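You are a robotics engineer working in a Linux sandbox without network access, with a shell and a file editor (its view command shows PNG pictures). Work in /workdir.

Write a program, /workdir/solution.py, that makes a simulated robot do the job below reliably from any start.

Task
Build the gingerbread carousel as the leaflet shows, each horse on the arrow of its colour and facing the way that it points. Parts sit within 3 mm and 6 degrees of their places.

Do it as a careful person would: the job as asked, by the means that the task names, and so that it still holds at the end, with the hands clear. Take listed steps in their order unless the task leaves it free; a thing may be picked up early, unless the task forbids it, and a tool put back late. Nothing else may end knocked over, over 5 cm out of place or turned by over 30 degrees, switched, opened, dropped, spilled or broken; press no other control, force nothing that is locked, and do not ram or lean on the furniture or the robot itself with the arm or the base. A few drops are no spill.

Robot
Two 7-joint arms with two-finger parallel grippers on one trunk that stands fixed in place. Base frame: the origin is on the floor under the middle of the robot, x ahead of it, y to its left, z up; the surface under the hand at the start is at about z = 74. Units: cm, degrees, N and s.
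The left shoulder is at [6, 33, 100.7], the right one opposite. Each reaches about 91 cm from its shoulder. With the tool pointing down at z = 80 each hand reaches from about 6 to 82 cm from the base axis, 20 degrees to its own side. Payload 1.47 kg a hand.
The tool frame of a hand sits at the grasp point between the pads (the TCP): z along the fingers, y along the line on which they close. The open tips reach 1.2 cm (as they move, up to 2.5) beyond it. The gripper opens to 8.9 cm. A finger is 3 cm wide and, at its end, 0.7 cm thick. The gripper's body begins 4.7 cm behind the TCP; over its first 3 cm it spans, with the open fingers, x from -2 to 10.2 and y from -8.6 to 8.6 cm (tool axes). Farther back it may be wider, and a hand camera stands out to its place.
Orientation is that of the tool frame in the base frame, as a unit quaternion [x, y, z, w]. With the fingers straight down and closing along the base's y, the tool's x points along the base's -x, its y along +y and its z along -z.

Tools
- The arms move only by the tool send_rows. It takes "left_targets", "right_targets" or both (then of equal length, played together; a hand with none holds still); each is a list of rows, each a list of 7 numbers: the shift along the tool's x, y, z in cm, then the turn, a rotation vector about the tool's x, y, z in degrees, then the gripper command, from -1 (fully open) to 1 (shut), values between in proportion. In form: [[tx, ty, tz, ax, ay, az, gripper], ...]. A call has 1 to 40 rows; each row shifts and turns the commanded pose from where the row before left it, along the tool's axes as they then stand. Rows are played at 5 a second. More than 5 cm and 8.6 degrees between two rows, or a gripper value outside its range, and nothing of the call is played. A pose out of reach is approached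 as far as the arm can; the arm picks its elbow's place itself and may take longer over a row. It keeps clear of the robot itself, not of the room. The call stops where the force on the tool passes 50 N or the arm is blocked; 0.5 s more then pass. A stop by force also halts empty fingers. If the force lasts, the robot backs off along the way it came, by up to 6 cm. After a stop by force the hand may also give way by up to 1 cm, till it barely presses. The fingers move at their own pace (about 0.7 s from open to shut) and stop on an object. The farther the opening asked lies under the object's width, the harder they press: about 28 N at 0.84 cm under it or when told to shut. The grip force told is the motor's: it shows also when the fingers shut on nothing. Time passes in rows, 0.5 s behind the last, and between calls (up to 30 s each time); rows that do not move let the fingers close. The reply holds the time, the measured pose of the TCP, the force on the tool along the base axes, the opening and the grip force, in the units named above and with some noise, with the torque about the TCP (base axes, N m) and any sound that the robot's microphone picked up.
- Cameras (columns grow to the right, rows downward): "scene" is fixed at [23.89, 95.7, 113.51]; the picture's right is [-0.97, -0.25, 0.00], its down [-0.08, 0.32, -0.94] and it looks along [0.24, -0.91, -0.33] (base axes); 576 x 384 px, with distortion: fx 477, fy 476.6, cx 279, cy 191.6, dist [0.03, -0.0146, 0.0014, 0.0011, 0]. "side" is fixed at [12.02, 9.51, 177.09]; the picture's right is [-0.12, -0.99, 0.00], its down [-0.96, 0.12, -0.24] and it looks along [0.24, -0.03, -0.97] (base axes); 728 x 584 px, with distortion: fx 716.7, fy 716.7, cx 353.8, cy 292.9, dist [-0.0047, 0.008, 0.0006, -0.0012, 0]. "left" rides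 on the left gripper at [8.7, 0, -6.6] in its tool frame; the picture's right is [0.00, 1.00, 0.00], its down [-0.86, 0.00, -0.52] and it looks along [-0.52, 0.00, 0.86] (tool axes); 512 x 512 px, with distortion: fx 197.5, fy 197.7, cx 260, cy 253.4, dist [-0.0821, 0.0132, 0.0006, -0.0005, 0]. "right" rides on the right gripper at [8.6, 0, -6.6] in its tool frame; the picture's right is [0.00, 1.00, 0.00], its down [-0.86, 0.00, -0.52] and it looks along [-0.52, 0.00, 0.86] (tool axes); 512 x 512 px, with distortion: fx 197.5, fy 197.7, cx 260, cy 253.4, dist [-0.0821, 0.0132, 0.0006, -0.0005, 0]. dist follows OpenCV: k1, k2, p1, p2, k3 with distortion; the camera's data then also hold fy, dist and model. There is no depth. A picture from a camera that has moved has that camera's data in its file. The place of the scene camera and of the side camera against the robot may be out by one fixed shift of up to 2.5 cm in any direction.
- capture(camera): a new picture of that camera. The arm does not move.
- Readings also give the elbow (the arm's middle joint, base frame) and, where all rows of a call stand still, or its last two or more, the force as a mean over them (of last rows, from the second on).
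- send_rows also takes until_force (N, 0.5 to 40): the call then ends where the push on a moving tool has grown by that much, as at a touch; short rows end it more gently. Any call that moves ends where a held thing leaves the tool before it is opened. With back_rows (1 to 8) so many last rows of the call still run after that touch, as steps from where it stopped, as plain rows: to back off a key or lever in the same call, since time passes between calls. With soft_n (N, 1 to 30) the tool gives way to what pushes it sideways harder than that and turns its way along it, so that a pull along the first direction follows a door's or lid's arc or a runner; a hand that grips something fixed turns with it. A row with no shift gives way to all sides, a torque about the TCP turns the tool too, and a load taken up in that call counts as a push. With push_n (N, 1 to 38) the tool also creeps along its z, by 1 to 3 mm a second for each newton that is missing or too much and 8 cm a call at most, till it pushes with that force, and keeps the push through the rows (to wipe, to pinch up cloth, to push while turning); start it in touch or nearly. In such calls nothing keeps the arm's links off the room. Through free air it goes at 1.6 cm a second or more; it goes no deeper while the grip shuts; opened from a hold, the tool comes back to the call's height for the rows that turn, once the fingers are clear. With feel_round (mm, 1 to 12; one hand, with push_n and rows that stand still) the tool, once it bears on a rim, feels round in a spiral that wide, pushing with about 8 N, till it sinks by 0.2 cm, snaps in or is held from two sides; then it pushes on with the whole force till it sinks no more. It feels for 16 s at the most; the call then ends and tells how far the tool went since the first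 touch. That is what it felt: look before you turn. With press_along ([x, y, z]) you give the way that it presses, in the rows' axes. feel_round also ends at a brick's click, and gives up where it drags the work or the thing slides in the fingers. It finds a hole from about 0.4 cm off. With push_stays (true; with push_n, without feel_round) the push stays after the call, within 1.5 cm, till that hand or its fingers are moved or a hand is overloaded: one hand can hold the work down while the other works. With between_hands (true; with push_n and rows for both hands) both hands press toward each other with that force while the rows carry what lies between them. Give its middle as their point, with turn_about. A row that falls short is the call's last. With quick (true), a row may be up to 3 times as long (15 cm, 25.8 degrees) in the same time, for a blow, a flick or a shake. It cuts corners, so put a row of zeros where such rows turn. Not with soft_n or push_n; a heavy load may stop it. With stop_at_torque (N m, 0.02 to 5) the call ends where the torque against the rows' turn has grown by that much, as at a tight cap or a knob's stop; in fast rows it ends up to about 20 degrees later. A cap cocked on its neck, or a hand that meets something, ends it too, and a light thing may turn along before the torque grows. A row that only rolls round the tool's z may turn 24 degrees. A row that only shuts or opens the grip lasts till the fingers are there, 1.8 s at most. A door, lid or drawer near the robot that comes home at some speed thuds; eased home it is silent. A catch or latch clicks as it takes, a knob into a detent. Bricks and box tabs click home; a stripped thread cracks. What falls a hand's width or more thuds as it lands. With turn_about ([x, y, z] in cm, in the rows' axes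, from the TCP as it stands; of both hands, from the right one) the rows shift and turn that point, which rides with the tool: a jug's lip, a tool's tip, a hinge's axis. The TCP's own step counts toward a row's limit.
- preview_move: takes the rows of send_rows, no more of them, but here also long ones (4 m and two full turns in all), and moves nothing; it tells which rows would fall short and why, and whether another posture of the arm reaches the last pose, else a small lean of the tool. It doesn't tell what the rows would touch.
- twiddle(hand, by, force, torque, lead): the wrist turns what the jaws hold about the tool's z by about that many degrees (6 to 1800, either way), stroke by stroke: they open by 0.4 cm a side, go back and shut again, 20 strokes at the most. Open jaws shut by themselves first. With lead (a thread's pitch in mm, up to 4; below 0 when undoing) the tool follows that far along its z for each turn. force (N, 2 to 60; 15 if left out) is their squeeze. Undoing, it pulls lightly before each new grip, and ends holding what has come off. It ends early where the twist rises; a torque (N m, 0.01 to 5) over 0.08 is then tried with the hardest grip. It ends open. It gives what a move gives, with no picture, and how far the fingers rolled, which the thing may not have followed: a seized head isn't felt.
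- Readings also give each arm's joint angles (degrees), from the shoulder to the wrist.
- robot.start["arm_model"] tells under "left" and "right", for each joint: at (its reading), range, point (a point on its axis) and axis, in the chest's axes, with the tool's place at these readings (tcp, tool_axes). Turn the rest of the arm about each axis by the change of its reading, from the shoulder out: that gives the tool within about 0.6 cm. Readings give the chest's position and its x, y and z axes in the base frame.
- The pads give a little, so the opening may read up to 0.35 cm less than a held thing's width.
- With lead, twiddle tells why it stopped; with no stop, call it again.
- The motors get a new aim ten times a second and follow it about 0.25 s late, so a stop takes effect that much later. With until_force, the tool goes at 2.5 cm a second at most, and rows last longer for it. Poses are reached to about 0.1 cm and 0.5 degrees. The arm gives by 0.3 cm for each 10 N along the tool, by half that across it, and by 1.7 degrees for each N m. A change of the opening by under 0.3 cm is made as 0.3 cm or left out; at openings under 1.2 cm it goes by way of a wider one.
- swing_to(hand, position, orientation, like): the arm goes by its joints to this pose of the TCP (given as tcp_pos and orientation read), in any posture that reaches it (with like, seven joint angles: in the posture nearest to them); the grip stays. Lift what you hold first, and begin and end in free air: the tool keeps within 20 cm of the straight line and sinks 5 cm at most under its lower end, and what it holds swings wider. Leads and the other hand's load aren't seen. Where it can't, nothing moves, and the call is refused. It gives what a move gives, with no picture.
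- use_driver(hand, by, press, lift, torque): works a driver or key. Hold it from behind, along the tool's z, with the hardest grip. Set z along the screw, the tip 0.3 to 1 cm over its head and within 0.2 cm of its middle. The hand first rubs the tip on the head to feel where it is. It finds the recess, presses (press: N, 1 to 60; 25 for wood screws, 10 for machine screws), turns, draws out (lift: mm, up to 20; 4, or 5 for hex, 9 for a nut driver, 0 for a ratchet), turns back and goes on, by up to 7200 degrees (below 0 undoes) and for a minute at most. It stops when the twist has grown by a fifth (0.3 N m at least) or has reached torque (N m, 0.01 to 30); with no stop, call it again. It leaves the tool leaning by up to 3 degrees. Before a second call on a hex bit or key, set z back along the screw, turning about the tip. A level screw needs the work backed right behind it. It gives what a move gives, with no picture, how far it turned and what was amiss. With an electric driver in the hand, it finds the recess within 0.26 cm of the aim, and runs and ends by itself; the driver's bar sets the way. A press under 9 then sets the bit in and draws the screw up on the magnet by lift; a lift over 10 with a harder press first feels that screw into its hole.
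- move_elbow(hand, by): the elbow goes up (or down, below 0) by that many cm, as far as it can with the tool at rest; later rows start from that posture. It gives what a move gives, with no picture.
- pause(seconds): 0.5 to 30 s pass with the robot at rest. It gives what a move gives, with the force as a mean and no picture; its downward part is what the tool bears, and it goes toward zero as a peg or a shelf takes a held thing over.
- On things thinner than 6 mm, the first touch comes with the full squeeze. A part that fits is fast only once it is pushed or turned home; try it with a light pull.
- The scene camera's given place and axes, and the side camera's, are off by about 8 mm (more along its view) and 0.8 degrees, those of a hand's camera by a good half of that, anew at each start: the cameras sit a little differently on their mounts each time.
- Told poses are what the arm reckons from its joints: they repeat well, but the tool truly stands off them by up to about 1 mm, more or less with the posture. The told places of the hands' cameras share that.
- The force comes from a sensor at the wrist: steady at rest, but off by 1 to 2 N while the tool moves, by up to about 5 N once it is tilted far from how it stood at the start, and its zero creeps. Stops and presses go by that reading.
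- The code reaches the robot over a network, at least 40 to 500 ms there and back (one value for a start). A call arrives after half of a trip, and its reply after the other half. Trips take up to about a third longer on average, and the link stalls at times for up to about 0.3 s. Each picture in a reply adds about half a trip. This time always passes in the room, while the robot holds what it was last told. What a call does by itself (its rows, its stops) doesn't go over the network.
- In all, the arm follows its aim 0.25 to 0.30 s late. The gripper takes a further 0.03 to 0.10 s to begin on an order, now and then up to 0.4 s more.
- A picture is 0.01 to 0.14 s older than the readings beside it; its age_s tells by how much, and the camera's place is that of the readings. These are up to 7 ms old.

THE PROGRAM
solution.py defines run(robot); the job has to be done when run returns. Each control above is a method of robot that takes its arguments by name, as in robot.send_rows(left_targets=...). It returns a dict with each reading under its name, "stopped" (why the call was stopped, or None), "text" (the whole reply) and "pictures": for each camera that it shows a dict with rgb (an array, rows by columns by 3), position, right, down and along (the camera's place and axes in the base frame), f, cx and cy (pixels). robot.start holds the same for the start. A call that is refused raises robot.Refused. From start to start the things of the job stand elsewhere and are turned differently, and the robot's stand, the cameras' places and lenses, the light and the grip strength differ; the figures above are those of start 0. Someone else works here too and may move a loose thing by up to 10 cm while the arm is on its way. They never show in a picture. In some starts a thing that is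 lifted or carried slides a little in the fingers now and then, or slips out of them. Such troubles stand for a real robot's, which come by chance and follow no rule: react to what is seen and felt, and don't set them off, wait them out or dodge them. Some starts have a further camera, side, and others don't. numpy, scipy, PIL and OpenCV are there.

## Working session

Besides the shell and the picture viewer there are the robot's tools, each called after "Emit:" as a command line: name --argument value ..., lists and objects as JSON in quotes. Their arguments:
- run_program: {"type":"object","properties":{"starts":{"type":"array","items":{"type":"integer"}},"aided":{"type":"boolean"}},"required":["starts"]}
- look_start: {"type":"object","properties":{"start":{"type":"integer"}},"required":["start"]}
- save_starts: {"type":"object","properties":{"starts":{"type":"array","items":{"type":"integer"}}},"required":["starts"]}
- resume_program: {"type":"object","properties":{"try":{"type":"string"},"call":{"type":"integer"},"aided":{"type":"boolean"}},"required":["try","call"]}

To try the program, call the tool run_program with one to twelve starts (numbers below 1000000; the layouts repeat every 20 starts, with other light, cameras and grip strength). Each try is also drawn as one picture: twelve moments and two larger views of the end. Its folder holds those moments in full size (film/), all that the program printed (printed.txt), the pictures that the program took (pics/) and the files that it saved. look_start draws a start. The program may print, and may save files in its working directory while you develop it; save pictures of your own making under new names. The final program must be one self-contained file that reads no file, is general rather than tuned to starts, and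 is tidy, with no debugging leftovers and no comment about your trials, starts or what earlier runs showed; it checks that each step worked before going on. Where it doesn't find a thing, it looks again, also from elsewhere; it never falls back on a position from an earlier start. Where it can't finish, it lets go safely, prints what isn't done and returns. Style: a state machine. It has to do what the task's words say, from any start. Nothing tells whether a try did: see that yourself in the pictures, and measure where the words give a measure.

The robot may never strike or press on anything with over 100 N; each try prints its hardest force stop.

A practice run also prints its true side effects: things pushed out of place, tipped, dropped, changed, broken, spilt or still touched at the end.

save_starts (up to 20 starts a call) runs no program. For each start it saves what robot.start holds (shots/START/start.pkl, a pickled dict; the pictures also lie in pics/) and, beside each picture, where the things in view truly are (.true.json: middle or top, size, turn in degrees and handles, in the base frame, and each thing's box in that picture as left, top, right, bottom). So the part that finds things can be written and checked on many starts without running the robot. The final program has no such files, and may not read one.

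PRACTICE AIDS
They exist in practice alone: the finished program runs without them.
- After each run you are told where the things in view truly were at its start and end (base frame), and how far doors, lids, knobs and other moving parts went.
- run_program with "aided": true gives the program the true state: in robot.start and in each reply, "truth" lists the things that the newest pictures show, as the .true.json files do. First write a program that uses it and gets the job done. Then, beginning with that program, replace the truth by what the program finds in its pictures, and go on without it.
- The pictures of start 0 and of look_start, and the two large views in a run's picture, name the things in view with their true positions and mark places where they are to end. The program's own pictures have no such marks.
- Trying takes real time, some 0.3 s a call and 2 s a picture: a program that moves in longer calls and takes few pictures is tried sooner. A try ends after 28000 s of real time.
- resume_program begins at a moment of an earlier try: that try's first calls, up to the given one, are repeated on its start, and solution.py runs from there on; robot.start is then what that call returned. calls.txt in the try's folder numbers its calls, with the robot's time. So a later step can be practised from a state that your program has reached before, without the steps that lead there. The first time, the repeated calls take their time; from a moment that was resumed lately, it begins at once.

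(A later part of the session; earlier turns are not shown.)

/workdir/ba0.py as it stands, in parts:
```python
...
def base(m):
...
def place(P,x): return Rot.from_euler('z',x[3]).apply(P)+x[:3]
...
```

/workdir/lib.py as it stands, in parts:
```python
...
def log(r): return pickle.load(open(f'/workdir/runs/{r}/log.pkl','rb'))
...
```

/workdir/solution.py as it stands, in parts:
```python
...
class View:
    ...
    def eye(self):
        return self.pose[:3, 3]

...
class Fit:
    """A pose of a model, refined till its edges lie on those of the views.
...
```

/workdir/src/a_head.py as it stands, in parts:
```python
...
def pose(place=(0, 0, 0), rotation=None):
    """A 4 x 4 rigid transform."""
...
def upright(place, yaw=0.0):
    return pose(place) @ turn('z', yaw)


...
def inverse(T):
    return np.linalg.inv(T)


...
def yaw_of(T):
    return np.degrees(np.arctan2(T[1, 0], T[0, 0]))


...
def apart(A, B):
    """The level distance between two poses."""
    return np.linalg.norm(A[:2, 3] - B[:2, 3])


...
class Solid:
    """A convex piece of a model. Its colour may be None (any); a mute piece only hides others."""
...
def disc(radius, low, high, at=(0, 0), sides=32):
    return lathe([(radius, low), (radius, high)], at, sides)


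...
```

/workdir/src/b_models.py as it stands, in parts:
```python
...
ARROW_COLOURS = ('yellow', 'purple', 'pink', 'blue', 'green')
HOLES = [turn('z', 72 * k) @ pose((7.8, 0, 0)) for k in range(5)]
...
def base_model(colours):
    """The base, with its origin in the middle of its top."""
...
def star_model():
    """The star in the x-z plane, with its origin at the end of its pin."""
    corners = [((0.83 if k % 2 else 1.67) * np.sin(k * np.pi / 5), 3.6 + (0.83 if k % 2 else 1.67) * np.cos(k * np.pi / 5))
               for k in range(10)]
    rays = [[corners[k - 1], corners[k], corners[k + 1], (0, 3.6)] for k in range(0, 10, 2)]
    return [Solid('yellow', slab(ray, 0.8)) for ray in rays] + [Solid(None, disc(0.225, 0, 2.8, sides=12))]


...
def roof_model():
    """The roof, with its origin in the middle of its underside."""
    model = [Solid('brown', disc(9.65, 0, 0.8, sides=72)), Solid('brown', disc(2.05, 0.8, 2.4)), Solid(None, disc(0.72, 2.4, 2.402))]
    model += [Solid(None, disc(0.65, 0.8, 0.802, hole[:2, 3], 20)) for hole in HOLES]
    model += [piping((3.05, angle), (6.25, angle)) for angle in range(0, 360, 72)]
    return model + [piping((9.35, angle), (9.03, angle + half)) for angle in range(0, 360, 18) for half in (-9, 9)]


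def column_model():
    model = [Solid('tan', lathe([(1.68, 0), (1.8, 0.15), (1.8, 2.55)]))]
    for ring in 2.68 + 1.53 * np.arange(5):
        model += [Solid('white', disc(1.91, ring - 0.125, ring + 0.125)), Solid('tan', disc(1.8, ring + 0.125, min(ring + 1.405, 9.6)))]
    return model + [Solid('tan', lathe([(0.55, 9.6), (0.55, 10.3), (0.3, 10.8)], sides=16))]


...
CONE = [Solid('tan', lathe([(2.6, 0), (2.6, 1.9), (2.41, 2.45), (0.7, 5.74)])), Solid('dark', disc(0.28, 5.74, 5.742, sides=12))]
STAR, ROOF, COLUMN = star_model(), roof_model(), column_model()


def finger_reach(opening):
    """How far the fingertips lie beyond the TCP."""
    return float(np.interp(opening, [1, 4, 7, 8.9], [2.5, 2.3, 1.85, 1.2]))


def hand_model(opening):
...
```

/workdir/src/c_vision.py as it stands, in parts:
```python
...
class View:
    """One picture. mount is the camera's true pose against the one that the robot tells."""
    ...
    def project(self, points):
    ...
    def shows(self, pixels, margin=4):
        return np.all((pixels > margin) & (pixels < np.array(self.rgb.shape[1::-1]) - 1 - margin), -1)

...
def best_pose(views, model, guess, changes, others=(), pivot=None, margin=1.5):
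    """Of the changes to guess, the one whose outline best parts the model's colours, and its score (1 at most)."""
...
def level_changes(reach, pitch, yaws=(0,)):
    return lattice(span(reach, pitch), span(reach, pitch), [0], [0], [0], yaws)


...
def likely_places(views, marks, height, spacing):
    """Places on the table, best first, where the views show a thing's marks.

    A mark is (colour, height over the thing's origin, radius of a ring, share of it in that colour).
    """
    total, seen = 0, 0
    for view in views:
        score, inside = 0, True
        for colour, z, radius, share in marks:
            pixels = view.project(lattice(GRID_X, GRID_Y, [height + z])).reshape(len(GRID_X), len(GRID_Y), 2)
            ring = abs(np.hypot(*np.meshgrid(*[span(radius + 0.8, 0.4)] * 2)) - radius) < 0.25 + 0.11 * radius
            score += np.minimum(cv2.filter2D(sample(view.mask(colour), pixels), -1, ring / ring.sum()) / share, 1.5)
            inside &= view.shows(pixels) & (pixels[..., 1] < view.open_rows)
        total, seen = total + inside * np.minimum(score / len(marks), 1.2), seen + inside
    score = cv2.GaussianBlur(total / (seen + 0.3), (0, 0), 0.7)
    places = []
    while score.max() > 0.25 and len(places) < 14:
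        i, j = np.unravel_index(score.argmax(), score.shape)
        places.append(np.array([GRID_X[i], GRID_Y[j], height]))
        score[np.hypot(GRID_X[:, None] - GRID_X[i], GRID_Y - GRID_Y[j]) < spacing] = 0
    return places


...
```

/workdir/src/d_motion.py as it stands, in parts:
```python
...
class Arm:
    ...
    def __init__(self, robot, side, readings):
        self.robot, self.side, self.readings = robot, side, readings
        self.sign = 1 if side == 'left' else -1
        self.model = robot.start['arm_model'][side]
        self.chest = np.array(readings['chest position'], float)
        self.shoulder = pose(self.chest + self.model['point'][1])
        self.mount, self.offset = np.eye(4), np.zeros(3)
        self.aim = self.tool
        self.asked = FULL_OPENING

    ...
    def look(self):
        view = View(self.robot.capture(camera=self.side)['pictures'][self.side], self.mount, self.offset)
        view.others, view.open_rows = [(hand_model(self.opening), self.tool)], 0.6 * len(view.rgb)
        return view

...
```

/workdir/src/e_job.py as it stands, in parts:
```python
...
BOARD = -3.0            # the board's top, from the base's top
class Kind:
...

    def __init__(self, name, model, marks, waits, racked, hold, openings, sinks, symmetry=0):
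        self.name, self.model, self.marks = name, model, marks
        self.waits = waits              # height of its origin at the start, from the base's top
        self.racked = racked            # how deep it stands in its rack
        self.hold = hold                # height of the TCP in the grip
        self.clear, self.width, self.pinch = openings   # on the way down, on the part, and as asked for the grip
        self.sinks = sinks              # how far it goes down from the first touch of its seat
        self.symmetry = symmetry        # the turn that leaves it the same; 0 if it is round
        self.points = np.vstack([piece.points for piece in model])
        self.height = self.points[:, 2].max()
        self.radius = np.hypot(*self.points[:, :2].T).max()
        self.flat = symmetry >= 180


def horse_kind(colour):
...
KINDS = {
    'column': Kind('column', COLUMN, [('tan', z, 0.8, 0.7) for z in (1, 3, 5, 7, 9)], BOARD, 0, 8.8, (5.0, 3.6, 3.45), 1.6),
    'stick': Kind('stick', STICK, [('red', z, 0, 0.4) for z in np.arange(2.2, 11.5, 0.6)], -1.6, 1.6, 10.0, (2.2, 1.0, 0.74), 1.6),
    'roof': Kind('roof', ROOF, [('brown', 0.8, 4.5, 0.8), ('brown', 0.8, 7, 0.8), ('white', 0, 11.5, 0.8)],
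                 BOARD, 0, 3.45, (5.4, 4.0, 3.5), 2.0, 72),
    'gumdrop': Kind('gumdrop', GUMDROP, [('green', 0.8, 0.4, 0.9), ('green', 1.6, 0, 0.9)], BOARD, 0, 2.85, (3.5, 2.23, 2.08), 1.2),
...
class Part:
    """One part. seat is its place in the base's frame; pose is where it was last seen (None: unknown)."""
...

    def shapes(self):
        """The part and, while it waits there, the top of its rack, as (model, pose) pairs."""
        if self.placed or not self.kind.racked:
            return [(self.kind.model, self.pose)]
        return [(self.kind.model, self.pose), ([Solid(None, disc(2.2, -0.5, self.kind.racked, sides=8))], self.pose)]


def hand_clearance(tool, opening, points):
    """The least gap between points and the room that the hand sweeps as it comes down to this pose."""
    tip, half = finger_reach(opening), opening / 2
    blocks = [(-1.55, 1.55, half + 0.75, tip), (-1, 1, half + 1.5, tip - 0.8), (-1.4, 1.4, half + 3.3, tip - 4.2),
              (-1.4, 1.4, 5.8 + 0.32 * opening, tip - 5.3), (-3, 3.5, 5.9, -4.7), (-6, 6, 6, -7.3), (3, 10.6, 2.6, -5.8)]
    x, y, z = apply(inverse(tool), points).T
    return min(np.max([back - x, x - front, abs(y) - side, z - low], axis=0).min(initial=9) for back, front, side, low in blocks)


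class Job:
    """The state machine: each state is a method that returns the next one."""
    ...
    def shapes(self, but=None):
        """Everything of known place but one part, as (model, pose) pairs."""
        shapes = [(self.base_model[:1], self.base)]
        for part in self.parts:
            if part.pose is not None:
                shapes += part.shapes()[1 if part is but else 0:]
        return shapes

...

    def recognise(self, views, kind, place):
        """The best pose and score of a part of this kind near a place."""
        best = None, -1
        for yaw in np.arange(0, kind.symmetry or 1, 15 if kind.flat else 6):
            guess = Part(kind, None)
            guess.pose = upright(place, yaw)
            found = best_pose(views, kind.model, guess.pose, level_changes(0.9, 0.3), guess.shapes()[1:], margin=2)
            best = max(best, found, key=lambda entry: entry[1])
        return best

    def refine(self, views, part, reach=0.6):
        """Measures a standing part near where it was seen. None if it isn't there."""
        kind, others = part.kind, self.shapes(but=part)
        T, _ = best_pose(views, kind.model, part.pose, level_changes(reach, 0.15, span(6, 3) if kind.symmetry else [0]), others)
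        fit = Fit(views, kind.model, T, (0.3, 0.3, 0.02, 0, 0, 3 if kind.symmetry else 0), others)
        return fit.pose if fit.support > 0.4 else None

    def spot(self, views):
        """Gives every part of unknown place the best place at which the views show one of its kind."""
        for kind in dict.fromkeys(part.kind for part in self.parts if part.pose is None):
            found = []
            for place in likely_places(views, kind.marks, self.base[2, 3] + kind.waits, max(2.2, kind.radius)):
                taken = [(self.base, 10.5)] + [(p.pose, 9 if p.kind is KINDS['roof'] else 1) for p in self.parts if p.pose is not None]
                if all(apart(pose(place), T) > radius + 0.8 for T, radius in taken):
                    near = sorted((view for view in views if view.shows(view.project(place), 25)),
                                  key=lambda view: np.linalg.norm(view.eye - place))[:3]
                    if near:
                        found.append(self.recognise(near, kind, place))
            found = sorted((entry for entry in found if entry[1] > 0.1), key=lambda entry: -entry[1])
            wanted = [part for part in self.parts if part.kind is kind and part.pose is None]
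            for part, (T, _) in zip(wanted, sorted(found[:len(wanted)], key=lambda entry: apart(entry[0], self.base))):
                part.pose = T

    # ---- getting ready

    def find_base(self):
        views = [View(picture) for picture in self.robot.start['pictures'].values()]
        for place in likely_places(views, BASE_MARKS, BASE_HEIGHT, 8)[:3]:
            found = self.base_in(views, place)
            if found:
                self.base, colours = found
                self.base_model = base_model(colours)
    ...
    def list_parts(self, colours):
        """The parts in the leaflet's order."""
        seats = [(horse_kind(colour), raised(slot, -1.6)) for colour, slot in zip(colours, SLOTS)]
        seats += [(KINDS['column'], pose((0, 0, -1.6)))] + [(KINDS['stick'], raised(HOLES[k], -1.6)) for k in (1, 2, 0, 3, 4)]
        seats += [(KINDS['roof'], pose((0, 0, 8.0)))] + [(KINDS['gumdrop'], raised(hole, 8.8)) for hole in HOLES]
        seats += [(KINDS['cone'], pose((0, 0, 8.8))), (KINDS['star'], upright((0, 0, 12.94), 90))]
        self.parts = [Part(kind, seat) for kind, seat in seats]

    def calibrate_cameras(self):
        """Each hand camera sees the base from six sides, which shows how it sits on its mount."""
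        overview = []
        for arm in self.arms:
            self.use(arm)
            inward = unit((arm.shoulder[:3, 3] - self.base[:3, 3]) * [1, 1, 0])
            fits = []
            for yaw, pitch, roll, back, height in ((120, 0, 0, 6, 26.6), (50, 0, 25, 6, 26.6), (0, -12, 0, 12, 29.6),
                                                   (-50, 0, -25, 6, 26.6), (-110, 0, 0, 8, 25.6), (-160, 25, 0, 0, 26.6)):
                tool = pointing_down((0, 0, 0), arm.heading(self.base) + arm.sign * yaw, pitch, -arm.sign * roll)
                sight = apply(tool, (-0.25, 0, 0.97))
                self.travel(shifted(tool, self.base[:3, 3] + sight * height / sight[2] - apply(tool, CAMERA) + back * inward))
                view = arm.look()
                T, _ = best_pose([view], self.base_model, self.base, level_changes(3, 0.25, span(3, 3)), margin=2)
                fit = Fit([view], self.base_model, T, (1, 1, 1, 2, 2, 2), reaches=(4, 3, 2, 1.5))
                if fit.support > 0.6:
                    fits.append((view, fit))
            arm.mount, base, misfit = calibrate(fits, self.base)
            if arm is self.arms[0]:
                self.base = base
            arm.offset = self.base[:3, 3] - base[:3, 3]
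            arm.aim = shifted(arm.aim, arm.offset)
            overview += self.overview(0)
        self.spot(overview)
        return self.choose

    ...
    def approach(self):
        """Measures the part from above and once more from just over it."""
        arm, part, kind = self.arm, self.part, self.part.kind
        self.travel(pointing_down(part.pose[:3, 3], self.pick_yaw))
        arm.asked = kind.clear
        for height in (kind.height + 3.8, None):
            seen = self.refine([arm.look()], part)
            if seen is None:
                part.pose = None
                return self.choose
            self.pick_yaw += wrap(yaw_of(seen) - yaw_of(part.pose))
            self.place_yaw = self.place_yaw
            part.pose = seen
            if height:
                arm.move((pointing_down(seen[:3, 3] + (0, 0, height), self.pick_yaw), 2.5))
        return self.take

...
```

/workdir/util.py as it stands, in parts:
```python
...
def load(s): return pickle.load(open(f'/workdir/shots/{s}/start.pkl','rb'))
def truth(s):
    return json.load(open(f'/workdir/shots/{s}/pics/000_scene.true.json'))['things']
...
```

View /workdir/v/o.png

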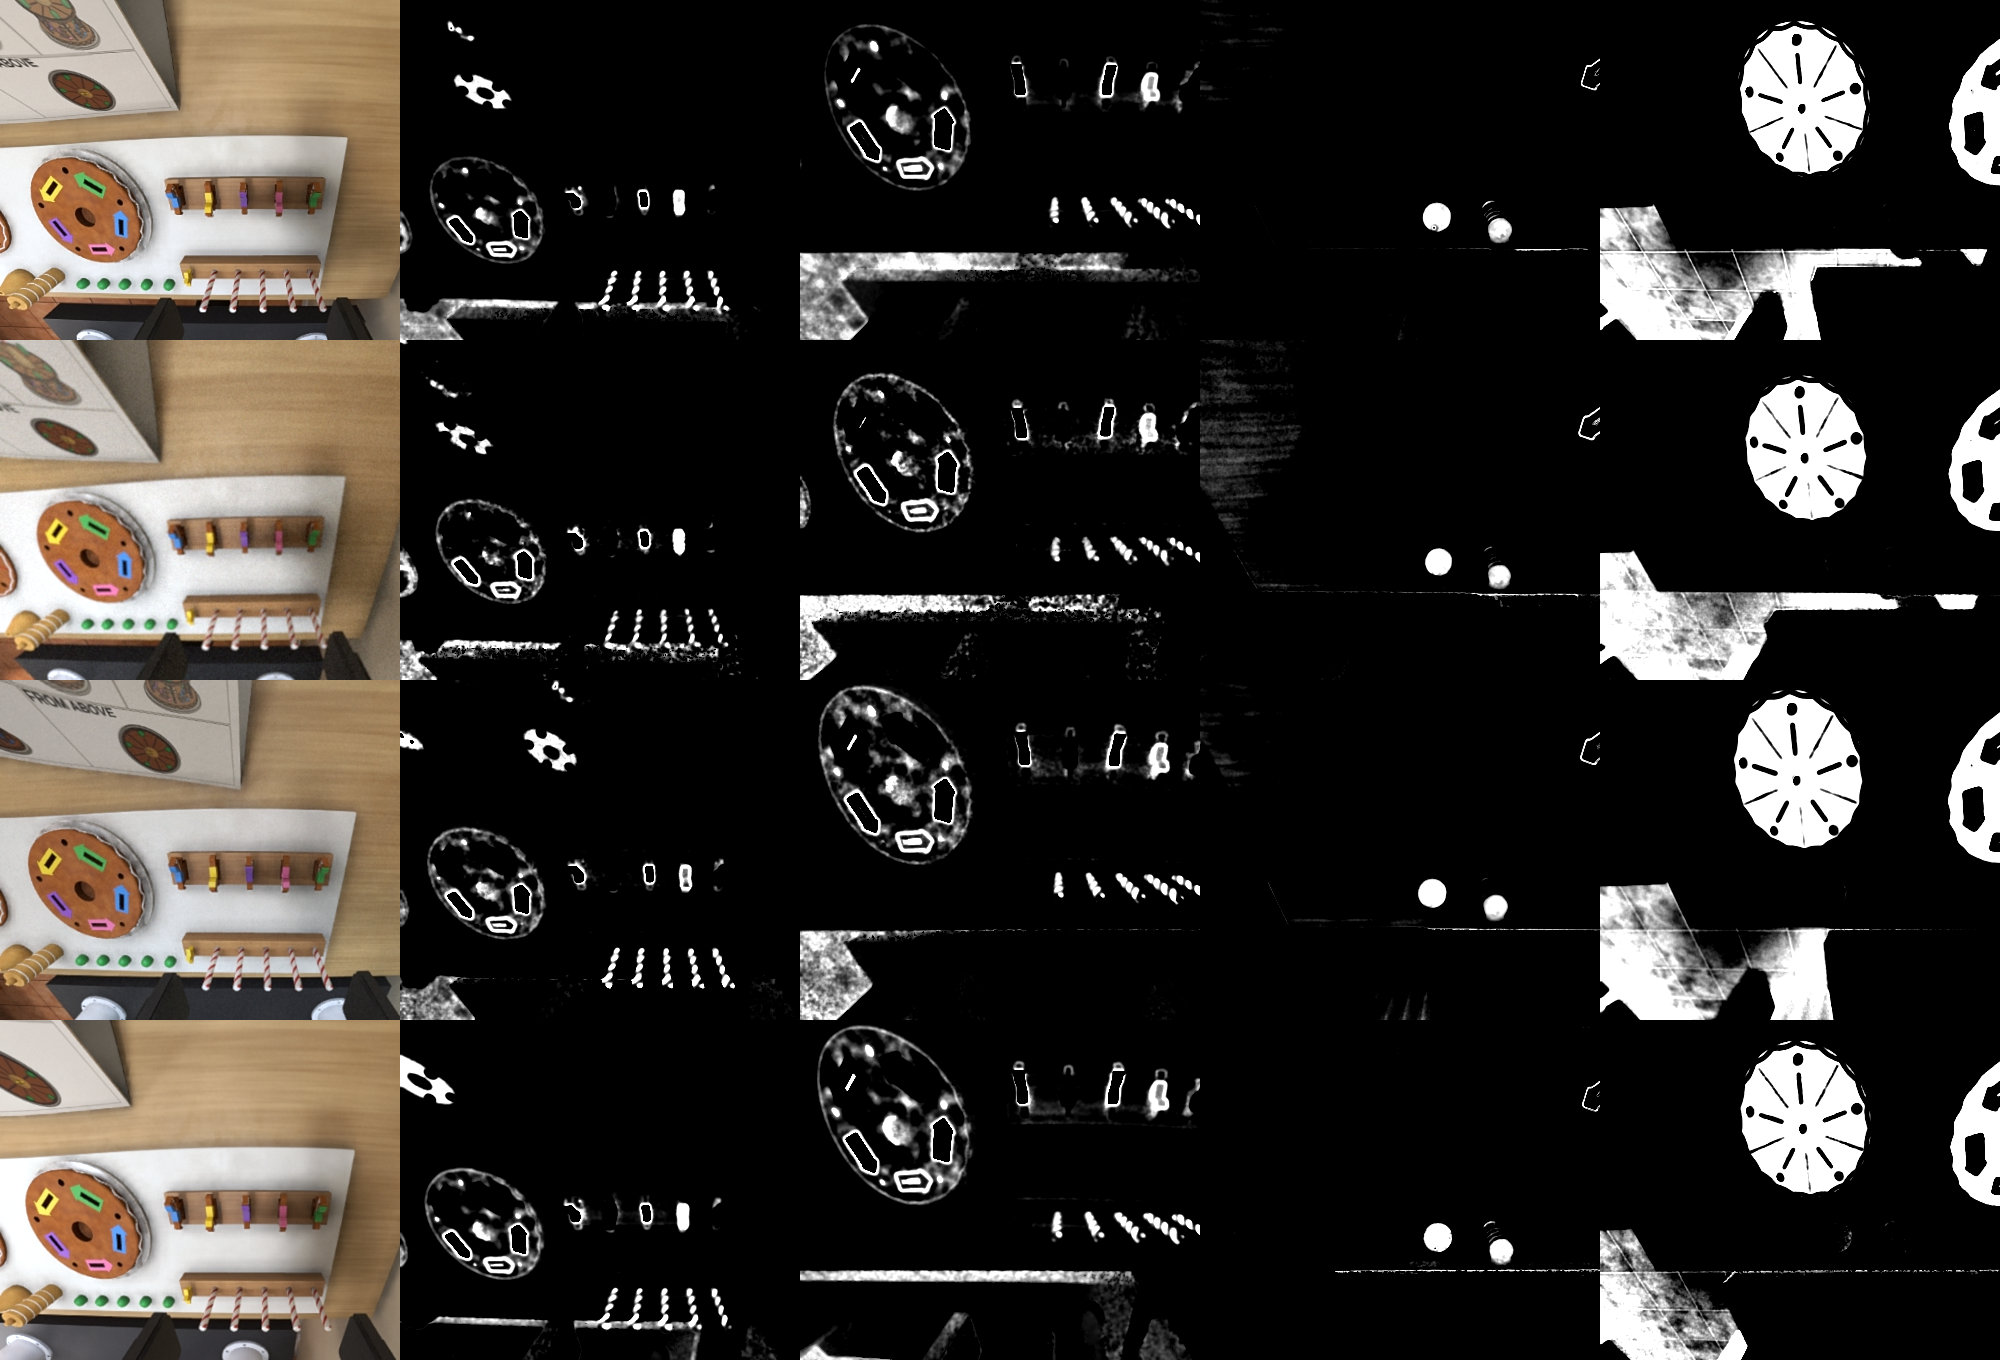

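```bash
cd /workdir; python - <<'E'
s=open('src/c_vision.py').read()
s=s.replace('''    A mark is (colour, height over the thing's origin, radius of a ring, share of it in that colour).
''','''    A mark is (colour, height over the thing's origin, radius of a ring, share of it in that colour);
    a share below 0 counts against the place.
''')
s=s.replace("np.minimum(score / len(marks), 1.2)","np.minimum(score / sum(mark[3] > 0 for mark in marks), 1.2)")
open('src/c_vision.py','w').write(s)
s=open('src/b_models.py').read()
s=s.replace('''STAR, ROOF, COLUMN = star_model(), roof_model(), column_model()
''','''STAR, ROOF, COLUMN = star_model(), roof_model(), column_model()

# Plainer shapes for the search, in the colours that the parts blur to from afar.
PLAIN_STICK = [Solid('striped', disc(0.49, 0, 11.6, sides=12))]
PLAIN_COLUMN = [Solid('wafer', disc(1.85, 0, 9.6))]
PLAIN_ROOF = [Solid('brown', disc(9.4, 0, 0.8)), Solid('brown', disc(2.05, 0.8, 2.4))]
PLAIN_ROOF += [Solid('white', disc(0.65, 0.8, 0.802, hole[:2, 3], 12)) for hole in HOLES]
''')
open('src/b_models.py','w').write(s)
s=open('src/e_job.py').read()
s=s.replace("def __init__(self, name, model, marks, waits, racked, hold, openings, sinks, symmetry=0):\n        self.name, self.model, self.marks = name, model, marks",
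"def __init__(self, name, model, marks, waits, racked, hold, openings, sinks, symmetry=0, plain=None):\n        self.name, self.model, self.marks, self.plain = name, model, marks, plain or model")
s=s.replace("[('tan', z, 0.8, 0.7) for z in (1, 3, 5, 7, 9)], BOARD, 0, 8.8, (5.0, 3.6, 3.45), 1.6),","[('wafer', z, 0.8, 0.9) for z in (1, 3, 5, 7)] + [('tan', 9.6, 0.8, 0.9), ('wafer', 0, 3, -0.3)],\n                   BOARD, 0, 8.8, (5.0, 3.6, 3.45), 1.6, plain=PLAIN_COLUMN),")
s=s.replace("[('red', z, 0, 0.4) for z in np.arange(2.2, 11.5, 0.6)], -1.6, 1.6, 10.0, (2.2, 1.0, 0.74), 1.6),","[('striped', z, radius, share) for z in range(3, 12) for radius, share in ((0, 0.9), (1.6, -1))],\n                  -1.6, 1.6, 10.0, (2.2, 1.0, 0.74), 1.6, plain=PLAIN_STICK),")
s=s.replace("BOARD, 0, 3.45, (5.4, 4.0, 3.5), 2.0, 72),","BOARD, 0, 3.45, (5.4, 4.0, 3.5), 2.0, 72, PLAIN_ROOF),")
s=s.replace("best_pose(views, kind.model, guess.pose","best_pose(views, kind.plain, guess.pose").replace("best_pose(views, kind.model, part.pose","best_pose(views, kind.plain, part.pose")
open('src/e_job.py','w').write(s)
E
cat > t.py <<'E'
from lib import *
cal=pickle.load(open('cal8.pkl','rb'))
class Fake:
    def __init__(s,st): s.start=st
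for s in (0,1,3,19):
    j=Job(Fake(load(s))); j.base=cal[s,'right'][1]; j.base_model=base_model(ARROW_COLOURS); j.list_parts(ARROW_COLOURS); t0=time.time()
    V=[View(p,cal[s,p['cam']][0],j.base[:3,3]-cal[s,p['cam']][1][:3,3]) for p in log(f'008_start{s}') if p['tag']=='over']
    for v in V: v.open_rows=307
    rec=j.recognise; R={}
    def r2(views,kind,place):
        o=rec(views,kind,place); R.setdefault(kind.name,[]).append(f'{(o[0][:3,3]-j.base[:3,3])[:2].round(1)} {o[1]:.2f}'); return o
    j.recognise=r2
    j.spot(V)
    for k in R: print('   ',k,' '.join(R[k]))
    print(round(time.time()-t0,1))
E
python t.py
```

```text
    yellow horse [-11.1 -16.9] 0.31 [  3.  -22.9] 0.86 [-12.  -18.2] 0.12
    purple horse [  3.  -28.1] 0.84
    pink horse [  2.9 -33.3] 0.85
    blue horse [  3.  -17.4] 0.83
    green horse [  3.  -38.5] 0.78 [-15.3   2.4] 0.21 [-15.    7.2] 0.19 [-15.3  -6.8] 0.19 [-15.3  -2.3] 0.18 [-13.5  -1.1] 0.12 [-13.5   3.9] 0.09 [-14.  -12.2] 0.13 [-14.4  12.5] 0.14 [-13.  -4.] 0.10 [18.1 10.9] 0.32
    column [-14.5  16.4] 0.74 [-14.7  25.9] 0.30 [  7.5 -45.4] 0.15 [  4.7 -45.4] 0.21 [ -0.3 -45.4] 0.13 [-16.6 -45.1] 0.29 [13.3  9. ] 0.36 [13.3 12.7] 0.37 [ 13.3 -11.6] 0.41 [13.   6.6] 0.40 [13.   4.5] 0.49 [13.  -2.8] 0.54 [ 13.3 -14. ] 0.45 [13.   1.8] 0.58
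    stick [-11.  -26.1] 0.70 [-11.  -21.7] 0.75 [-11.3 -30.8] 0.66 [-11.4 -35.3] 0.66 [-11.4 -39.7] 0.67 [14.8 16.8] 0.30 [-12.9 -42.7] 0.24 [ 8.5 25.9] 0.19 [-11.7 -31.2] 0.42 [-1.7 29.9] 0.46 [-13.  -37.6] 0.20 [-2.1 22.9] 0.19 [ 4.  31.6] 0.27
    roof [ 0.7 29.6] 0.35 [-35.5  39.2] 0.08 [-26.8  38.8] 0.08 [ 0.7 20.9] 0.07 [-9.7 30. ] 0.06 [ 8.5 29.3] 0.07 [-30.9  28.4] 0.07 [-35.3  56.7] 0.07
    gumdrop [-16.6  -0.1] 0.98 [-16.6   5.1] 0.98 [-16.6  -5. ] 0.97 [-16.6 -10.2] 0.97 [-16.9  10.3] 0.98 [  4.1 -41. ] 0.25
    cone [-15.6  26. ] 0.63 [-13.5  26. ] 0.12 [  5.6 -51.2] 0.07 [-16.5  26. ] 0.41 [-15.6  23.8] 0.14 [  4.7 -47.2] 0.08 [  3.3 -54.2] 0.06 [  6.5 -52.3] 0.06 [  8.7 -47.8] 0.06 [  4.6 -46.2] 0.09 [ 21.5 -55.4] 0.14 [  6.5 -46.2] 0.05 [  5.8 -55.3] 0.10
    star [-11.3 -16.9] 0.92 [-12.3 -17.3] 0.27
10.6
    yellow horse [-11.  -16.9] 0.33 [  3.1 -22.7] 0.75 [-11.9 -18.3] 0.12
    purple horse [  3.1 -28.1] 0.79
    pink horse [  3.1 -33.3] 0.75
    blue horse [  3.1 -17.5] 0.76
    green horse [  3.4 -38.5] 0.72 [-14.9  -2.7] 0.21 [-15.3   2. ] 0.18 [-14.9  -7.2] 0.21 [-15.2   7.1] 0.19 [-13.1  -1. ] 0.10 [-14.7 -11.8] 0.14 [-13.1   3.6] 0.10 [-14.3  12.1] 0.13 [-13.5  -4.1] 0.09 [20.6 13.3] 0.33
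    column [-14.8  16.3] 0.62 [-14.6  25.8] 0.28 [  8.  -45.1] 0.11 [  5.6 -45.5] 0.19 [12.8 -7.3] 0.39 [ -0.6 -45.5] 0.12 [-16.2 -44.9] 0.27 [12.5 -9.7] 0.41 [ -2.7 -44.8] 0.08 [13.1 -4.9] 0.60 [ -3.6 -45.5] 0.09 [13.1 -2.5] 0.69 [13.4 -0.4] 0.71 [ 12.1 -13.3] 0.38
    stick [-11.2 -30.9] 0.66 [-11.  -26.2] 0.67 [-10.9 -21.8] 0.70 [ 9.9 31. ] 0.23 [ 9.3 26.8] 0.35 [-11.3 -35.4] 0.61 [ 9.1 33.4] 0.35 [-11.3 -40.2] 0.60 [ 9.9 27.6] 0.26 [17.9 19.8] 0.36 [ 7.  29.8] 0.39 [-11.6 -31.3] 0.35 [-2.  22.5] 0.19
    roof [-0.4 29.6] 0.26 [-35.1  67. ] 0.02 [-35.3  58.3] 0.01 [ 0.5 20.9] 0.07 [-30.   51.7] 0.09 [-25.   66.2] 0.06 [-10.2  28.7] 0.05 [10.4 29.9] 0.12
    gumdrop [-16.8  -5.4] 0.94 [-16.8 -10.3] 0.94 [-16.8  -0.2] 0.94 [-16.8   5. ] 0.96 [-16.8  10.2] 0.98 [  5.4 -40.7] 0.21
    cone [-16.3  25.8] 0.50 [-13.8  25.9] 0.16 [  3.7 -46.3] 0.11 [  4.6 -48.2] 0.09 [  2.5 -46.6] 0.11 [-15.   24.3] 0.06 [  5.8 -46.4] 0.13 [  2.2 -49.7] 0.09 [-15.7  16.6] 0.12 [  7.6 -50. ] 0.08 [  2.8 -44.7] 0.05 [  5.8 -44.8] 0.05 [  0.1 -46.9] 0.08 [ -4.2 -49.9] 0.06
    star [-11.2 -17. ] 0.86 [-11.8 -17.8] 0.25
10.2
    yellow horse [-11.4 -16.6] 0.33 [  2.7 -23. ] 0.80
    purple horse [  2.7 -28.2] 0.83
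    pink horse [  2.7 -33.4] 0.84 [20.3  6.5] 0.31
    blue horse [  2.8 -17.5] 0.85
    green horse [  2.7 -38.6] 0.80 [-15.2  -6.8] 0.21 [-14.9   2.6] 0.18 [-15.2  -2.2] 0.20 [-14.9   7.1] 0.19 [-13.5   3.9] 0.10 [-13.4  -1. ] 0.10 [-14.7 -12.2] 0.13 [-13.2  -3.5] 0.10 [-13.8  12.5] 0.14 [21.6  5.9] 0.27
    column [-14.4  16.6] 0.71 [-14.3  26.1] 0.30 [ 13.  -20.6] 0.35 [ 13.  -18.5] 0.41 [ 12.9 -23.6] 0.30 [-17.  -45.1] 0.29 [  2.7 -45.6] 0.17 [ 13.1 -15.8] 0.50 [  1.2 -45.6] 0.18 [ 2.1 45.4] 0.17 [ -2.4 -45.2] 0.08 [ -3.9 -45.2] 0.08 [ 4.3 45. ] 0.11 [-0.6 45.4] 0.19
    stick [-11.6 -21.5] 0.73 [-11.9 -26.2] 0.67 [-11.7 -30.7] 0.71 [-11.7 -35.1] 0.67 [-12.  -39.8] 0.69 [ 8.3 25.7] 0.34 [ 9.9 30.9] 0.57 [ 7.  29.7] 0.34 [ 9.3 32.8] 0.32 [ 16.4 -19.4] 0.42 [-1.1 29.8] 0.41 [ 9.9 28.5] 0.45 [-12.9 -42.2] 0.22
    roof [ 0.6 29.5] 0.27 [-30.9  34.7] 0.11 [-0.7 19.3] 0.05 [-9.6 25.9] 0.07 [-23.7  40.9] 0.09 [-7.  37.8] 0.08 [ 7.4 25.1] 0.08 [-21.4  30.8] 0.04
    gumdrop [-16.8   5.3] 0.97 [-16.5  10.5] 0.98 [-16.8   0.1] 0.99 [-16.9 -10.3] 0.98 [-16.8  -5.1] 0.99 [  3.8 -41.4] 0.19
    cone [-15.3  26.1] 0.53 [-13.4  26.7] 0.14 [-15.   24.6] 0.11 [-16.8  25.8] 0.23 [-19.2  27.4] 0.11 [-18.6  15. ] 0.17 [-15.1  22.2] 0.03 [-14.7  15.4] 0.10 [ 22.1 -54.7] 0.07 [22.4  3.7] 0.09 [ 16.2 -17.1] 0.09 [-13.8  20.5] 0.02 [ 14.4 -58.6] 0.07
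    star [-11.7 -16.7] 0.87 [-10.6 -15.9] 0.27
10.0
    yellow horse [-11.3 -16.7] 0.34 [  3.  -22.9] 0.81 [-12.5 -17.2] 0.12
    purple horse [  3.  -28.1] 0.76
    pink horse [  2.9 -33.3] 0.81 [18.5 21.8] 0.33
    blue horse [  3.  -17.4] 0.79
    green horse [  3.  -38.5] 0.76 [-14.9  -7.2] 0.21 [-15.5   2.3] 0.17 [-15.1   7.5] 0.20 [-15.1  -2.5] 0.19 [-13.8   3.9] 0.11 [-13.8  -3.8] 0.11 [-13.2   0.5] 0.08 [-14.2  12.7] 0.13 [-15.1 -11.8] 0.13 [21.4 17.9] 0.30
    column [-14.5  16.7] 0.77 [-12.9  25.3] 0.31 [ -2.3 -44.7] 0.10 [-16.3 -44.6] 0.32 [ -5.3 -45. ] 0.11 [  0.7 -45.4] 0.15 [-13.1  17. ] 0.24 [  3.6 -45.4] 0.16 [-11. -45.] 0.28 [ -7.4 -44.7] 0.11 [  7.9 -45.4] 0.20 [-13.   45.6] 0.16 [ 5.2 45.6] 0.14 [ 2.7 45.6] 0.15
    stick [-11.4 -26.1] 0.72 [-11.4 -30.5] 0.69 [-11.  -21.7] 0.71 [ 9.8 31.5] 0.55 [-11.7 -39.7] 0.71 [-11.4 -35.2] 0.66 [ 9.2 26.9] 0.35 [10.1 29.4] 0.52 [ 8.5 34.4] 0.32 [16.7 23.7] 0.37 [-12.6 -42. ] 0.26 [ 6.6 30. ] 0.31 [-1.7 30.3] 0.50
    roof [ 0.8 29.7] 0.33 [-31.8  75.9] 0.04 [-21.7  74.7] 0.12 [-0.1 20.3] 0.05 [-10.  29.] 0.06 [ 8.5 24.4] 0.09 [-4.8 37.4] 0.07 [-12.2  77.9] 0.06
    gumdrop [-16.6   5.2] 0.97 [-16.9  -4.9] 0.94 [-16.9 -10.1] 0.98 [-16.6  -0. ] 0.94 [-16.9  10.3] 0.92 [  4.1 -41.3] 0.22
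    cone [-15.7  26. ] 0.71 [-13.9  26. ] 0.15 [-16.9  26. ] 0.25 [  5.1 -46.6] 0.12 [-19.9  27.8] 0.12 [-13.9  27. ] 0.13 [-16.   24.4] 0.10 [-18.7  14.1] 0.19 [  5.2 -49.4] 0.07 [  1.3 -43.1] 0.04 [20.4 20.1] 0.09 [ -5.6 -46.3] 0.09 [  2.7 -46.6] 0.12
    star [-11.6 -16.9] 0.82 [-12.1 -17.2] 0.28
10.3
```

```bash
cd /workdir; sed -i "s/PLAIN_ROOF = \[Solid('brown', disc(9.4, 0, 0.8))/PLAIN_ROOF = [Solid('brown', disc(9.05, 0.7, 0.8))/" src/b_models.py
cat > t.py <<'E'
from lib import *
cal=pickle.load(open('cal8.pkl','rb'))
class Fake:
    def __init__(s,st): s.start=st
for s in (0,1,3,19):
    j=Job(Fake(load(s))); j.base=cal[s,'right'][1]; j.base_model=base_model(ARROW_COLOURS); j.list_parts(ARROW_COLOURS); t0=time.time()
    V=[View(p,cal[s,p['cam']][0],j.base[:3,3]-cal[s,p['cam']][1][:3,3]) for p in log(f'008_start{s}') if p['tag']=='over']
    for v in V: v.open_rows=307
    rec=j.recognise; R={}
    def r2(views,kind,place):
        o=rec(views,kind,place)
        if o[1]>0.25:
            g=Part(kind,None); g.pose=o[0]
            f=Fit(views,kind.model,o[0],(0.3, 0.3, 0.02, 0, 0, 3 if kind.symmetry else 0),g.shapes()[1:])
            R.setdefault(kind.name,[]).append(f'{(f.pose[:3,3]-j.base[:3,3])[:2].round(1)} {o[1]:.2f} s{f.support:.2f}')
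        return o
    j.recognise=r2
    j.spot(V)
    for k in R: print('   ',k,' '.join(R[k]))
    print(round(time.time()-t0,1))
E
python t.py
```

```text
    yellow horse [-11.  -16.8] 0.31 s0.21 [  3.  -22.8] 0.86 s0.77
    purple horse [  3. -28.] 0.84 s0.73
    pink horse [  3.  -33.2] 0.85 s0.77
    blue horse [  3.  -17.6] 0.83 s0.76
    green horse [  3.  -38.5] 0.78 s0.62 [18.2 11.1] 0.32 s0.27
    column [-14.5  16.5] 0.74 s0.78 [-14.6  25.8] 0.30 s0.16 [-16.3 -44.6] 0.29 s0.15 [13.1  9. ] 0.36 s0.13 [13.1 13.4] 0.37 s0.15 [ 13.1 -11.5] 0.41 s0.15 [13.1  6.6] 0.40 s0.11 [13.1  4.5] 0.49 s0.12 [13.1 -2.8] 0.54 s0.17 [ 13.1 -14.2] 0.45 s0.13 [13.1  1.8] 0.58 s0.14
    stick [-11.4 -26.2] 0.70 s0.76 [-11.3 -21.6] 0.75 s0.74 [-11.4 -30.8] 0.66 s0.63 [-11.5 -35.4] 0.66 s0.68 [-11.5 -40. ] 0.67 s0.67 [14.6 16.7] 0.30 s0.37 [-11.4 -30.8] 0.42 s0.64 [-1.8 29.6] 0.46 s0.23 [ 4.  31.7] 0.27 s0.11
    roof [ 0.4 30. ] 0.71 s0.82
    gumdrop [-16.7  -0. ] 0.98 s1.00 [-16.7   5.2] 0.98 s1.00 [-16.7  -5.2] 0.97 s0.96 [-16.7 -10.4] 0.97 s0.96 [-16.7  10.4] 0.98 s0.99
    cone [-15.7  26. ] 0.63 s0.94 [-15.7  26. ] 0.41 s0.88
    star [-11.5 -17. ] 0.92 s0.67 [-12.4 -17.2] 0.27 s0.23
12.8
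    yellow horse [-11.  -16.9] 0.33 s0.18 [  3.1 -22.8] 0.75 s0.68
    purple horse [  3.1 -28. ] 0.79 s0.74
    pink horse [  3.2 -33.2] 0.75 s0.63
    blue horse [  3.1 -17.5] 0.76 s0.71
    green horse [  3.2 -38.5] 0.72 s0.61 [20.4 13.5] 0.33 s0.21
    column [-14.6  16.4] 0.62 s0.65 [-14.9  25.7] 0.28 s0.16 [12.8 -7.3] 0.39 s0.11 [-16.2 -44.7] 0.27 s0.13 [12.4 -9.9] 0.41 s0.11 [13.2 -4.9] 0.60 s0.16 [13.3 -2.6] 0.69 s0.16 [13.3 -0.5] 0.71 s0.17 [ 12.  -13.4] 0.38 s0.11
    stick [-11.3 -30.8] 0.66 s0.59 [-11.2 -26.2] 0.67 s0.63 [-11.3 -21.7] 0.70 s0.60 [ 9.2 26.6] 0.35 s0.18 [-11.3 -35.4] 0.61 s0.55 [ 8.9 33.4] 0.35 s0.18 [-11.2 -40. ] 0.60 s0.51 [10.  27.4] 0.26 s0.21 [18.1 19.5] 0.36 s0.33 [ 7.2 29.6] 0.39 s0.16 [-11.3 -30.8] 0.35 s0.58
    roof [ 0.3 30. ] 0.61 s0.60
    gumdrop [-16.7  -5.3] 0.94 s0.94 [-16.6 -10.5] 0.94 s0.92 [-16.7  -0.1] 0.94 s0.93 [-16.7   5.1] 0.96 s0.90 [-16.7  10.3] 0.98 s0.92
    cone [-15.8  25.9] 0.50 s0.83
    star [-11.4 -17. ] 0.86 s0.55 [-11.7 -17.9] 0.25 s0.24
12.2
    yellow horse [-11.3 -16.6] 0.33 s0.23 [  2.7 -22.8] 0.80 s0.81
    purple horse [  2.7 -28.1] 0.83 s0.80
    pink horse [  2.6 -33.3] 0.84 s0.77 [20.3  6.6] 0.31 s0.28
    blue horse [  2.8 -17.6] 0.85 s0.76
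    green horse [  2.5 -38.5] 0.80 s0.63 [21.6  6.2] 0.27 s0.43
    column [-14.3  16.7] 0.71 s0.64 [-14.3  26. ] 0.30 s0.10 [ 12.9 -20.7] 0.35 s0.06 [ 12.8 -18.6] 0.41 s0.12 [ 12.7 -23.5] 0.30 s0.12 [-16.6 -44.6] 0.29 s0.15 [ 12.9 -16.1] 0.50 s0.11
    stick [-11.6 -21.5] 0.73 s0.75 [-11.8 -26.1] 0.67 s0.72 [-11.8 -30.6] 0.71 s0.61 [-11.9 -35.3] 0.67 s0.65 [-12.  -39.9] 0.69 s0.60 [ 8.4 25.9] 0.34 s0.20 [ 9.8 31.2] 0.57 s0.32 [ 6.6 29.6] 0.34 s0.20 [ 9.5 33.1] 0.32 s0.30 [ 16.5 -19.3] 0.42 s0.20 [-1.1 29.6] 0.41 s0.09 [ 9.7 28.4] 0.45 s0.30
    roof [ 0.8 30. ] 0.57 s0.62
    gumdrop [-16.6   5.4] 0.97 s1.00 [-16.6  10.6] 0.98 s0.96 [-16.7   0.2] 0.99 s0.97 [-16.8 -10.1] 0.98 s0.93 [-16.8  -5. ] 0.99 s1.00
    cone [-15.3  26.2] 0.53 s0.91
    star [-11.7 -16.9] 0.87 s0.60 [-10.8 -15.9] 0.27 s0.18
11.9
    yellow horse [-11.3 -16.7] 0.34 s0.23 [  3.  -22.8] 0.81 s0.73
    purple horse [  2.9 -28. ] 0.76 s0.75
    pink horse [  2.9 -33.2] 0.81 s0.74 [18.3 22. ] 0.33 s0.24
    blue horse [  2.9 -17.6] 0.79 s0.74
    green horse [  2.9 -38.5] 0.76 s0.61 [21.3 17.8] 0.30 s0.28
    column [-14.5  16.5] 0.77 s0.77 [-12.8  25.3] 0.31 s0.22 [-16.1 -44.4] 0.32 s0.13 [-11.1 -44.8] 0.28 s0.09
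    stick [-11.5 -26.2] 0.72 s0.70 [-11.5 -30.7] 0.69 s0.67 [-11.5 -21.5] 0.71 s0.70 [ 9.7 31.4] 0.55 s0.21 [-11.6 -39.9] 0.71 s0.55 [-11.5 -35.3] 0.66 s0.67 [ 9.4 26.8] 0.35 s0.34 [10.3 29.2] 0.52 s0.48 [ 8.5 34.7] 0.32 s0.13 [16.7 23.6] 0.37 s0.27 [-12.5 -42.2] 0.26 s0.32 [ 6.3 29.8] 0.31 s0.25 [-1.5 30.4] 0.50 s0.23
    roof [ 0.5 30. ] 0.70 s0.74
    gumdrop [-16.7   5.3] 0.97 s1.00 [-16.7  -5.1] 0.94 s0.95 [-16.7 -10.3] 0.98 s0.97 [-16.7   0.1] 0.94 s1.00 [-16.7  10.5] 0.92 s1.00
    cone [-15.6  26.1] 0.71 s0.94 [-16.6  26. ] 0.25 s0.26
    star [-11.5 -16.9] 0.82 s0.65 [-11.5 -16.9] 0.28 s0.66
12.0
```

```bash
cd /workdir; python - <<'E'
s=open('src/e_job.py').read()
a=s.index('    def recognise('); b=s.index('    def refine(')
s=s[:a]+'''    def recognise(self, views, kind, place):
        """The best pose of a standing part of this kind near a place, and how sure it is (1 at most)."""
        best, rack = (None, -1), rack_shape(kind, pose(place))
        for yaw in np.arange(0, kind.symmetry or 1, 15 if kind.flat else 6):
            found = best_pose(views, kind.plain, upright(place, yaw), level_changes(0.9, 0.3), rack, margin=2)
            best = max(best, found, key=lambda entry: entry[1])
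        if best[1] < 0.3:
            return best[0], 0
        fit = Fit(views, kind.model, best[0], kind.standing_slack, rack)
        return fit.pose, best[1] * fit.support

'''+s[b:]
s=s.replace("fit = Fit(views, kind.model, T, (0.3, 0.3, 0.02, 0, 0, 3 if kind.symmetry else 0), others)","fit = Fit(views, kind.model, T, kind.standing_slack, others)")
s=s.replace("        self.flat = symmetry >= 180\n","        self.flat = symmetry >= 180\n        self.standing_slack = (0.3, 0.3, 0.02, 0, 0, 3 if symmetry else 0)\n")
a=s.index('    def shapes(self):'); b=s.index('def hand_clearance')
s=s[:a].rstrip()+'''


def rack_shape(kind, T):
    """The top of the rack round a part that waits at T, as a list of (model, pose) pairs."""
    return [([Solid(None, disc(2.2, -0.5, kind.racked, sides=8))], T)] if kind.racked else []


'''+s[b:]
s=s.replace('''            if part.pose is not None:
                shapes += part.shapes()[1 if part is but else 0:]
''','''            if part.pose is not None:
                shapes += [(part.kind.model, part.pose)] * (part is not but) + rack_shape(part.kind, part.pose) * (not part.placed)
''')
a=s.index('    def spot('); b=s.index('    # ---- getting ready')
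s=s[:a]+'''    def spot(self, views):
        """Gives every part of unknown place the best place at which the views show one of its kind."""
        wanted = [part for part in self.parts if part.pose is None]
        for kind in sorted(dict.fromkeys(part.kind for part in wanted), key=lambda kind: -kind.radius):
            found = []
            for place in likely_places(views, kind.marks, self.base[2, 3] + kind.waits, max(2.2, kind.radius)):
                near = sorted((view for view in views if view.shows(view.project(place), 25)),
                              key=lambda view: np.linalg.norm(view.eye - place))[:3]
                if near and self.is_vacant(pose(place)):
                    found.append(self.recognise(near, kind, place))
            found = [T for T, sureness in sorted(found, key=lambda entry: -entry[1]) if sureness > 0.2]
            found = [T for k, T in enumerate(found) if self.is_vacant(T) and all(apart(T, U) > 1.5 for U in found[:k])]
            parts = [part for part in wanted if part.kind is kind]
            for part, T in zip(parts, sorted(found[:len(parts)], key=lambda T: apart(T, self.base))):
                part.pose = T

    def is_vacant(self, T):
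        taken = [(self.base, 10.5)] + [(part.pose, 10 if part.kind is KINDS['roof'] else 1.6) for part in self.parts if part.pose is not None]
        return all(apart(T, U) > radius for U, radius in taken)

'''+s[b:]
s=s.replace("            self.place_yaw = self.place_yaw\n","")
s=s.replace("            arm.offset = self.base","            arm.cast = np.median([view.cast for view, _ in fits], axis=0)\n            arm.offset = self.base")
open('src/e_job.py','w').write(s)
s=open('src/d_motion.py').read()
s=s.replace("self.mount, self.offset = np.eye(4), np.zeros(3)","self.mount, self.offset, self.cast = np.eye(4), np.zeros(3), None").replace("[self.side], self.mount, self.offset)","[self.side], self.mount, self.offset, self.cast)")
open('src/d_motion.py','w').write(s)
E
cat > t.py <<'E'
from lib import *
cal=pickle.load(open('cal8.pkl','rb'))
class Fake:
    def __init__(s,st): s.start=st
for s in range(20):
    t0=time.time(); j=Job(Fake(load(s))); n=j.find_base(); t=truth(s)[0]
    print(s,n.__name__,None if j.base is None else (j.base[:3,3]-t['centre'],round(yaw_of(j.base))),round(time.time()-t0,1))
    if s in(0,1):
        t0=time.time(); j.base=cal[s,'right'][1]
        V=[View(p,cal[s,p['cam']][0],j.base[:3,3]-cal[s,p['cam']][1][:3,3]) for p in log(f'008_start{s}') if p['tag']=='over']
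        for v in V: v.open_rows=307
        j.spot(V); print([(p.kind.name,None if p.pose is None else ((inverse(j.base)@p.pose)[:2,3].round(1).tolist(),round(yaw_of(p.pose)))) for p in j.parts],round(time.time()-t0,1))
E
python t.py
```

```text
0 calibrate_cameras (array([-0.1,  0.2,  1.5]), 0) 7.6
[('yellow horse', ([3.0, -22.8], 180)), ('purple horse', ([3.0, -28.0], -1)), ('pink horse', ([3.0, -33.2], 180)), ('blue horse', ([3.0, -17.6], 0)), ('green horse', ([3.0, -38.5], 0)), ('column', ([-14.5, 16.5], 0)), ('stick', ([-11.3, -21.6], 0)), ('stick', ([-11.4, -26.2], 0)), ('stick', ([-11.4, -30.8], 0)), ('stick', ([-11.5, -35.4], 0)), ('stick', ([-11.5, -40.0], 0)), ('roof', ([0.4, 30.0], 0)), ('gumdrop', ([-16.7, -0.0], 0)), ('gumdrop', ([-16.7, -5.2], 0)), ('gumdrop', ([-16.7, 5.2], 0)), ('gumdrop', ([-16.7, -10.4], 0)), ('gumdrop', ([-16.7, 10.4], 0)), ('cone', ([-15.7, 26.0], 0)), ('star', ([-11.5, -17.0], -1))] 12.1
1 calibrate_cameras (array([ 0. , -2.3,  1.5]), 0) 7.0
[('yellow horse', ([3.0, -22.8], 180)), ('purple horse', ([3.0, -28.0], 0)), ('pink horse', ([3.0, -33.2], 180)), ('blue horse', ([3.0, -17.5], 0)), ('green horse', ([3.0, -38.5], 0)), ('column', ([-14.5, 16.5], 0)), ('stick', ([-11.4, -21.6], 0)), ('stick', ([-11.4, -26.2], 0)), ('stick', ([-11.4, -30.8], 0)), ('stick', ([-11.5, -35.4], 0)), ('stick', ([-11.4, -40.0], 0)), ('roof', ([0.4, 30.0], 0)), ('gumdrop', ([-16.7, -0.0], 0)), ('gumdrop', ([-16.7, 5.2], 0)), ('gumdrop', ([-16.7, -5.2], 0)), ('gumdrop', ([-16.7, -10.4], 0)), ('gumdrop', ([-16.7, 10.4], 0)), ('cone', ([-15.7, 26.0], 0)), ('star', ([-11.5, -17.0], 1))] 12.0
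2 give_up None 17.6
3 calibrate_cameras (array([1.2, 0.9, 1.5]), 0) 7.4
4 calibrate_cameras (array([-1.4, -1.1,  1.5]), 0) 5.9
5 calibrate_cameras (array([0.1, 0.2, 1.5]), 0) 6.7
6 calibrate_cameras (array([-0.8, -0.9,  1.5]), 0) 6.9
7 calibrate_cameras (array([-0.2, -0.1,  1.5]), 0) 6.5
8 give_up None 20.0
9 calibrate_cameras (array([ 0.8, -0.3,  1.5]), 0) 7.5
10 calibrate_cameras (array([0.4, 1.5, 1.5]), 0) 5.7
11 calibrate_cameras (array([0.5, 1. , 1.5]), 0) 7.8
12 calibrate_cameras (array([ 0.6, -0.1,  1.5]), 0) 7.3
13 calibrate_cameras (array([ 0.2, -1.8,  1.5]), 0) 7.5
14 calibrate_cameras (array([ 0. , -0.3,  1.5]), 0) 6.8
15 calibrate_cameras (array([-0.2,  0.9,  1.5]), 0) 7.0
16 calibrate_cameras (array([-0.1, -1.8,  1.5]), 0) 7.3
17 calibrate_cameras (array([-0.2, -0.3,  1.5]), 0) 6.9
18 calibrate_cameras (array([-1.4, -0.2,  1.5]), 0) 5.0
19 calibrate_cameras (array([0.1, 0.3, 1.5]), 0) 6.0
```

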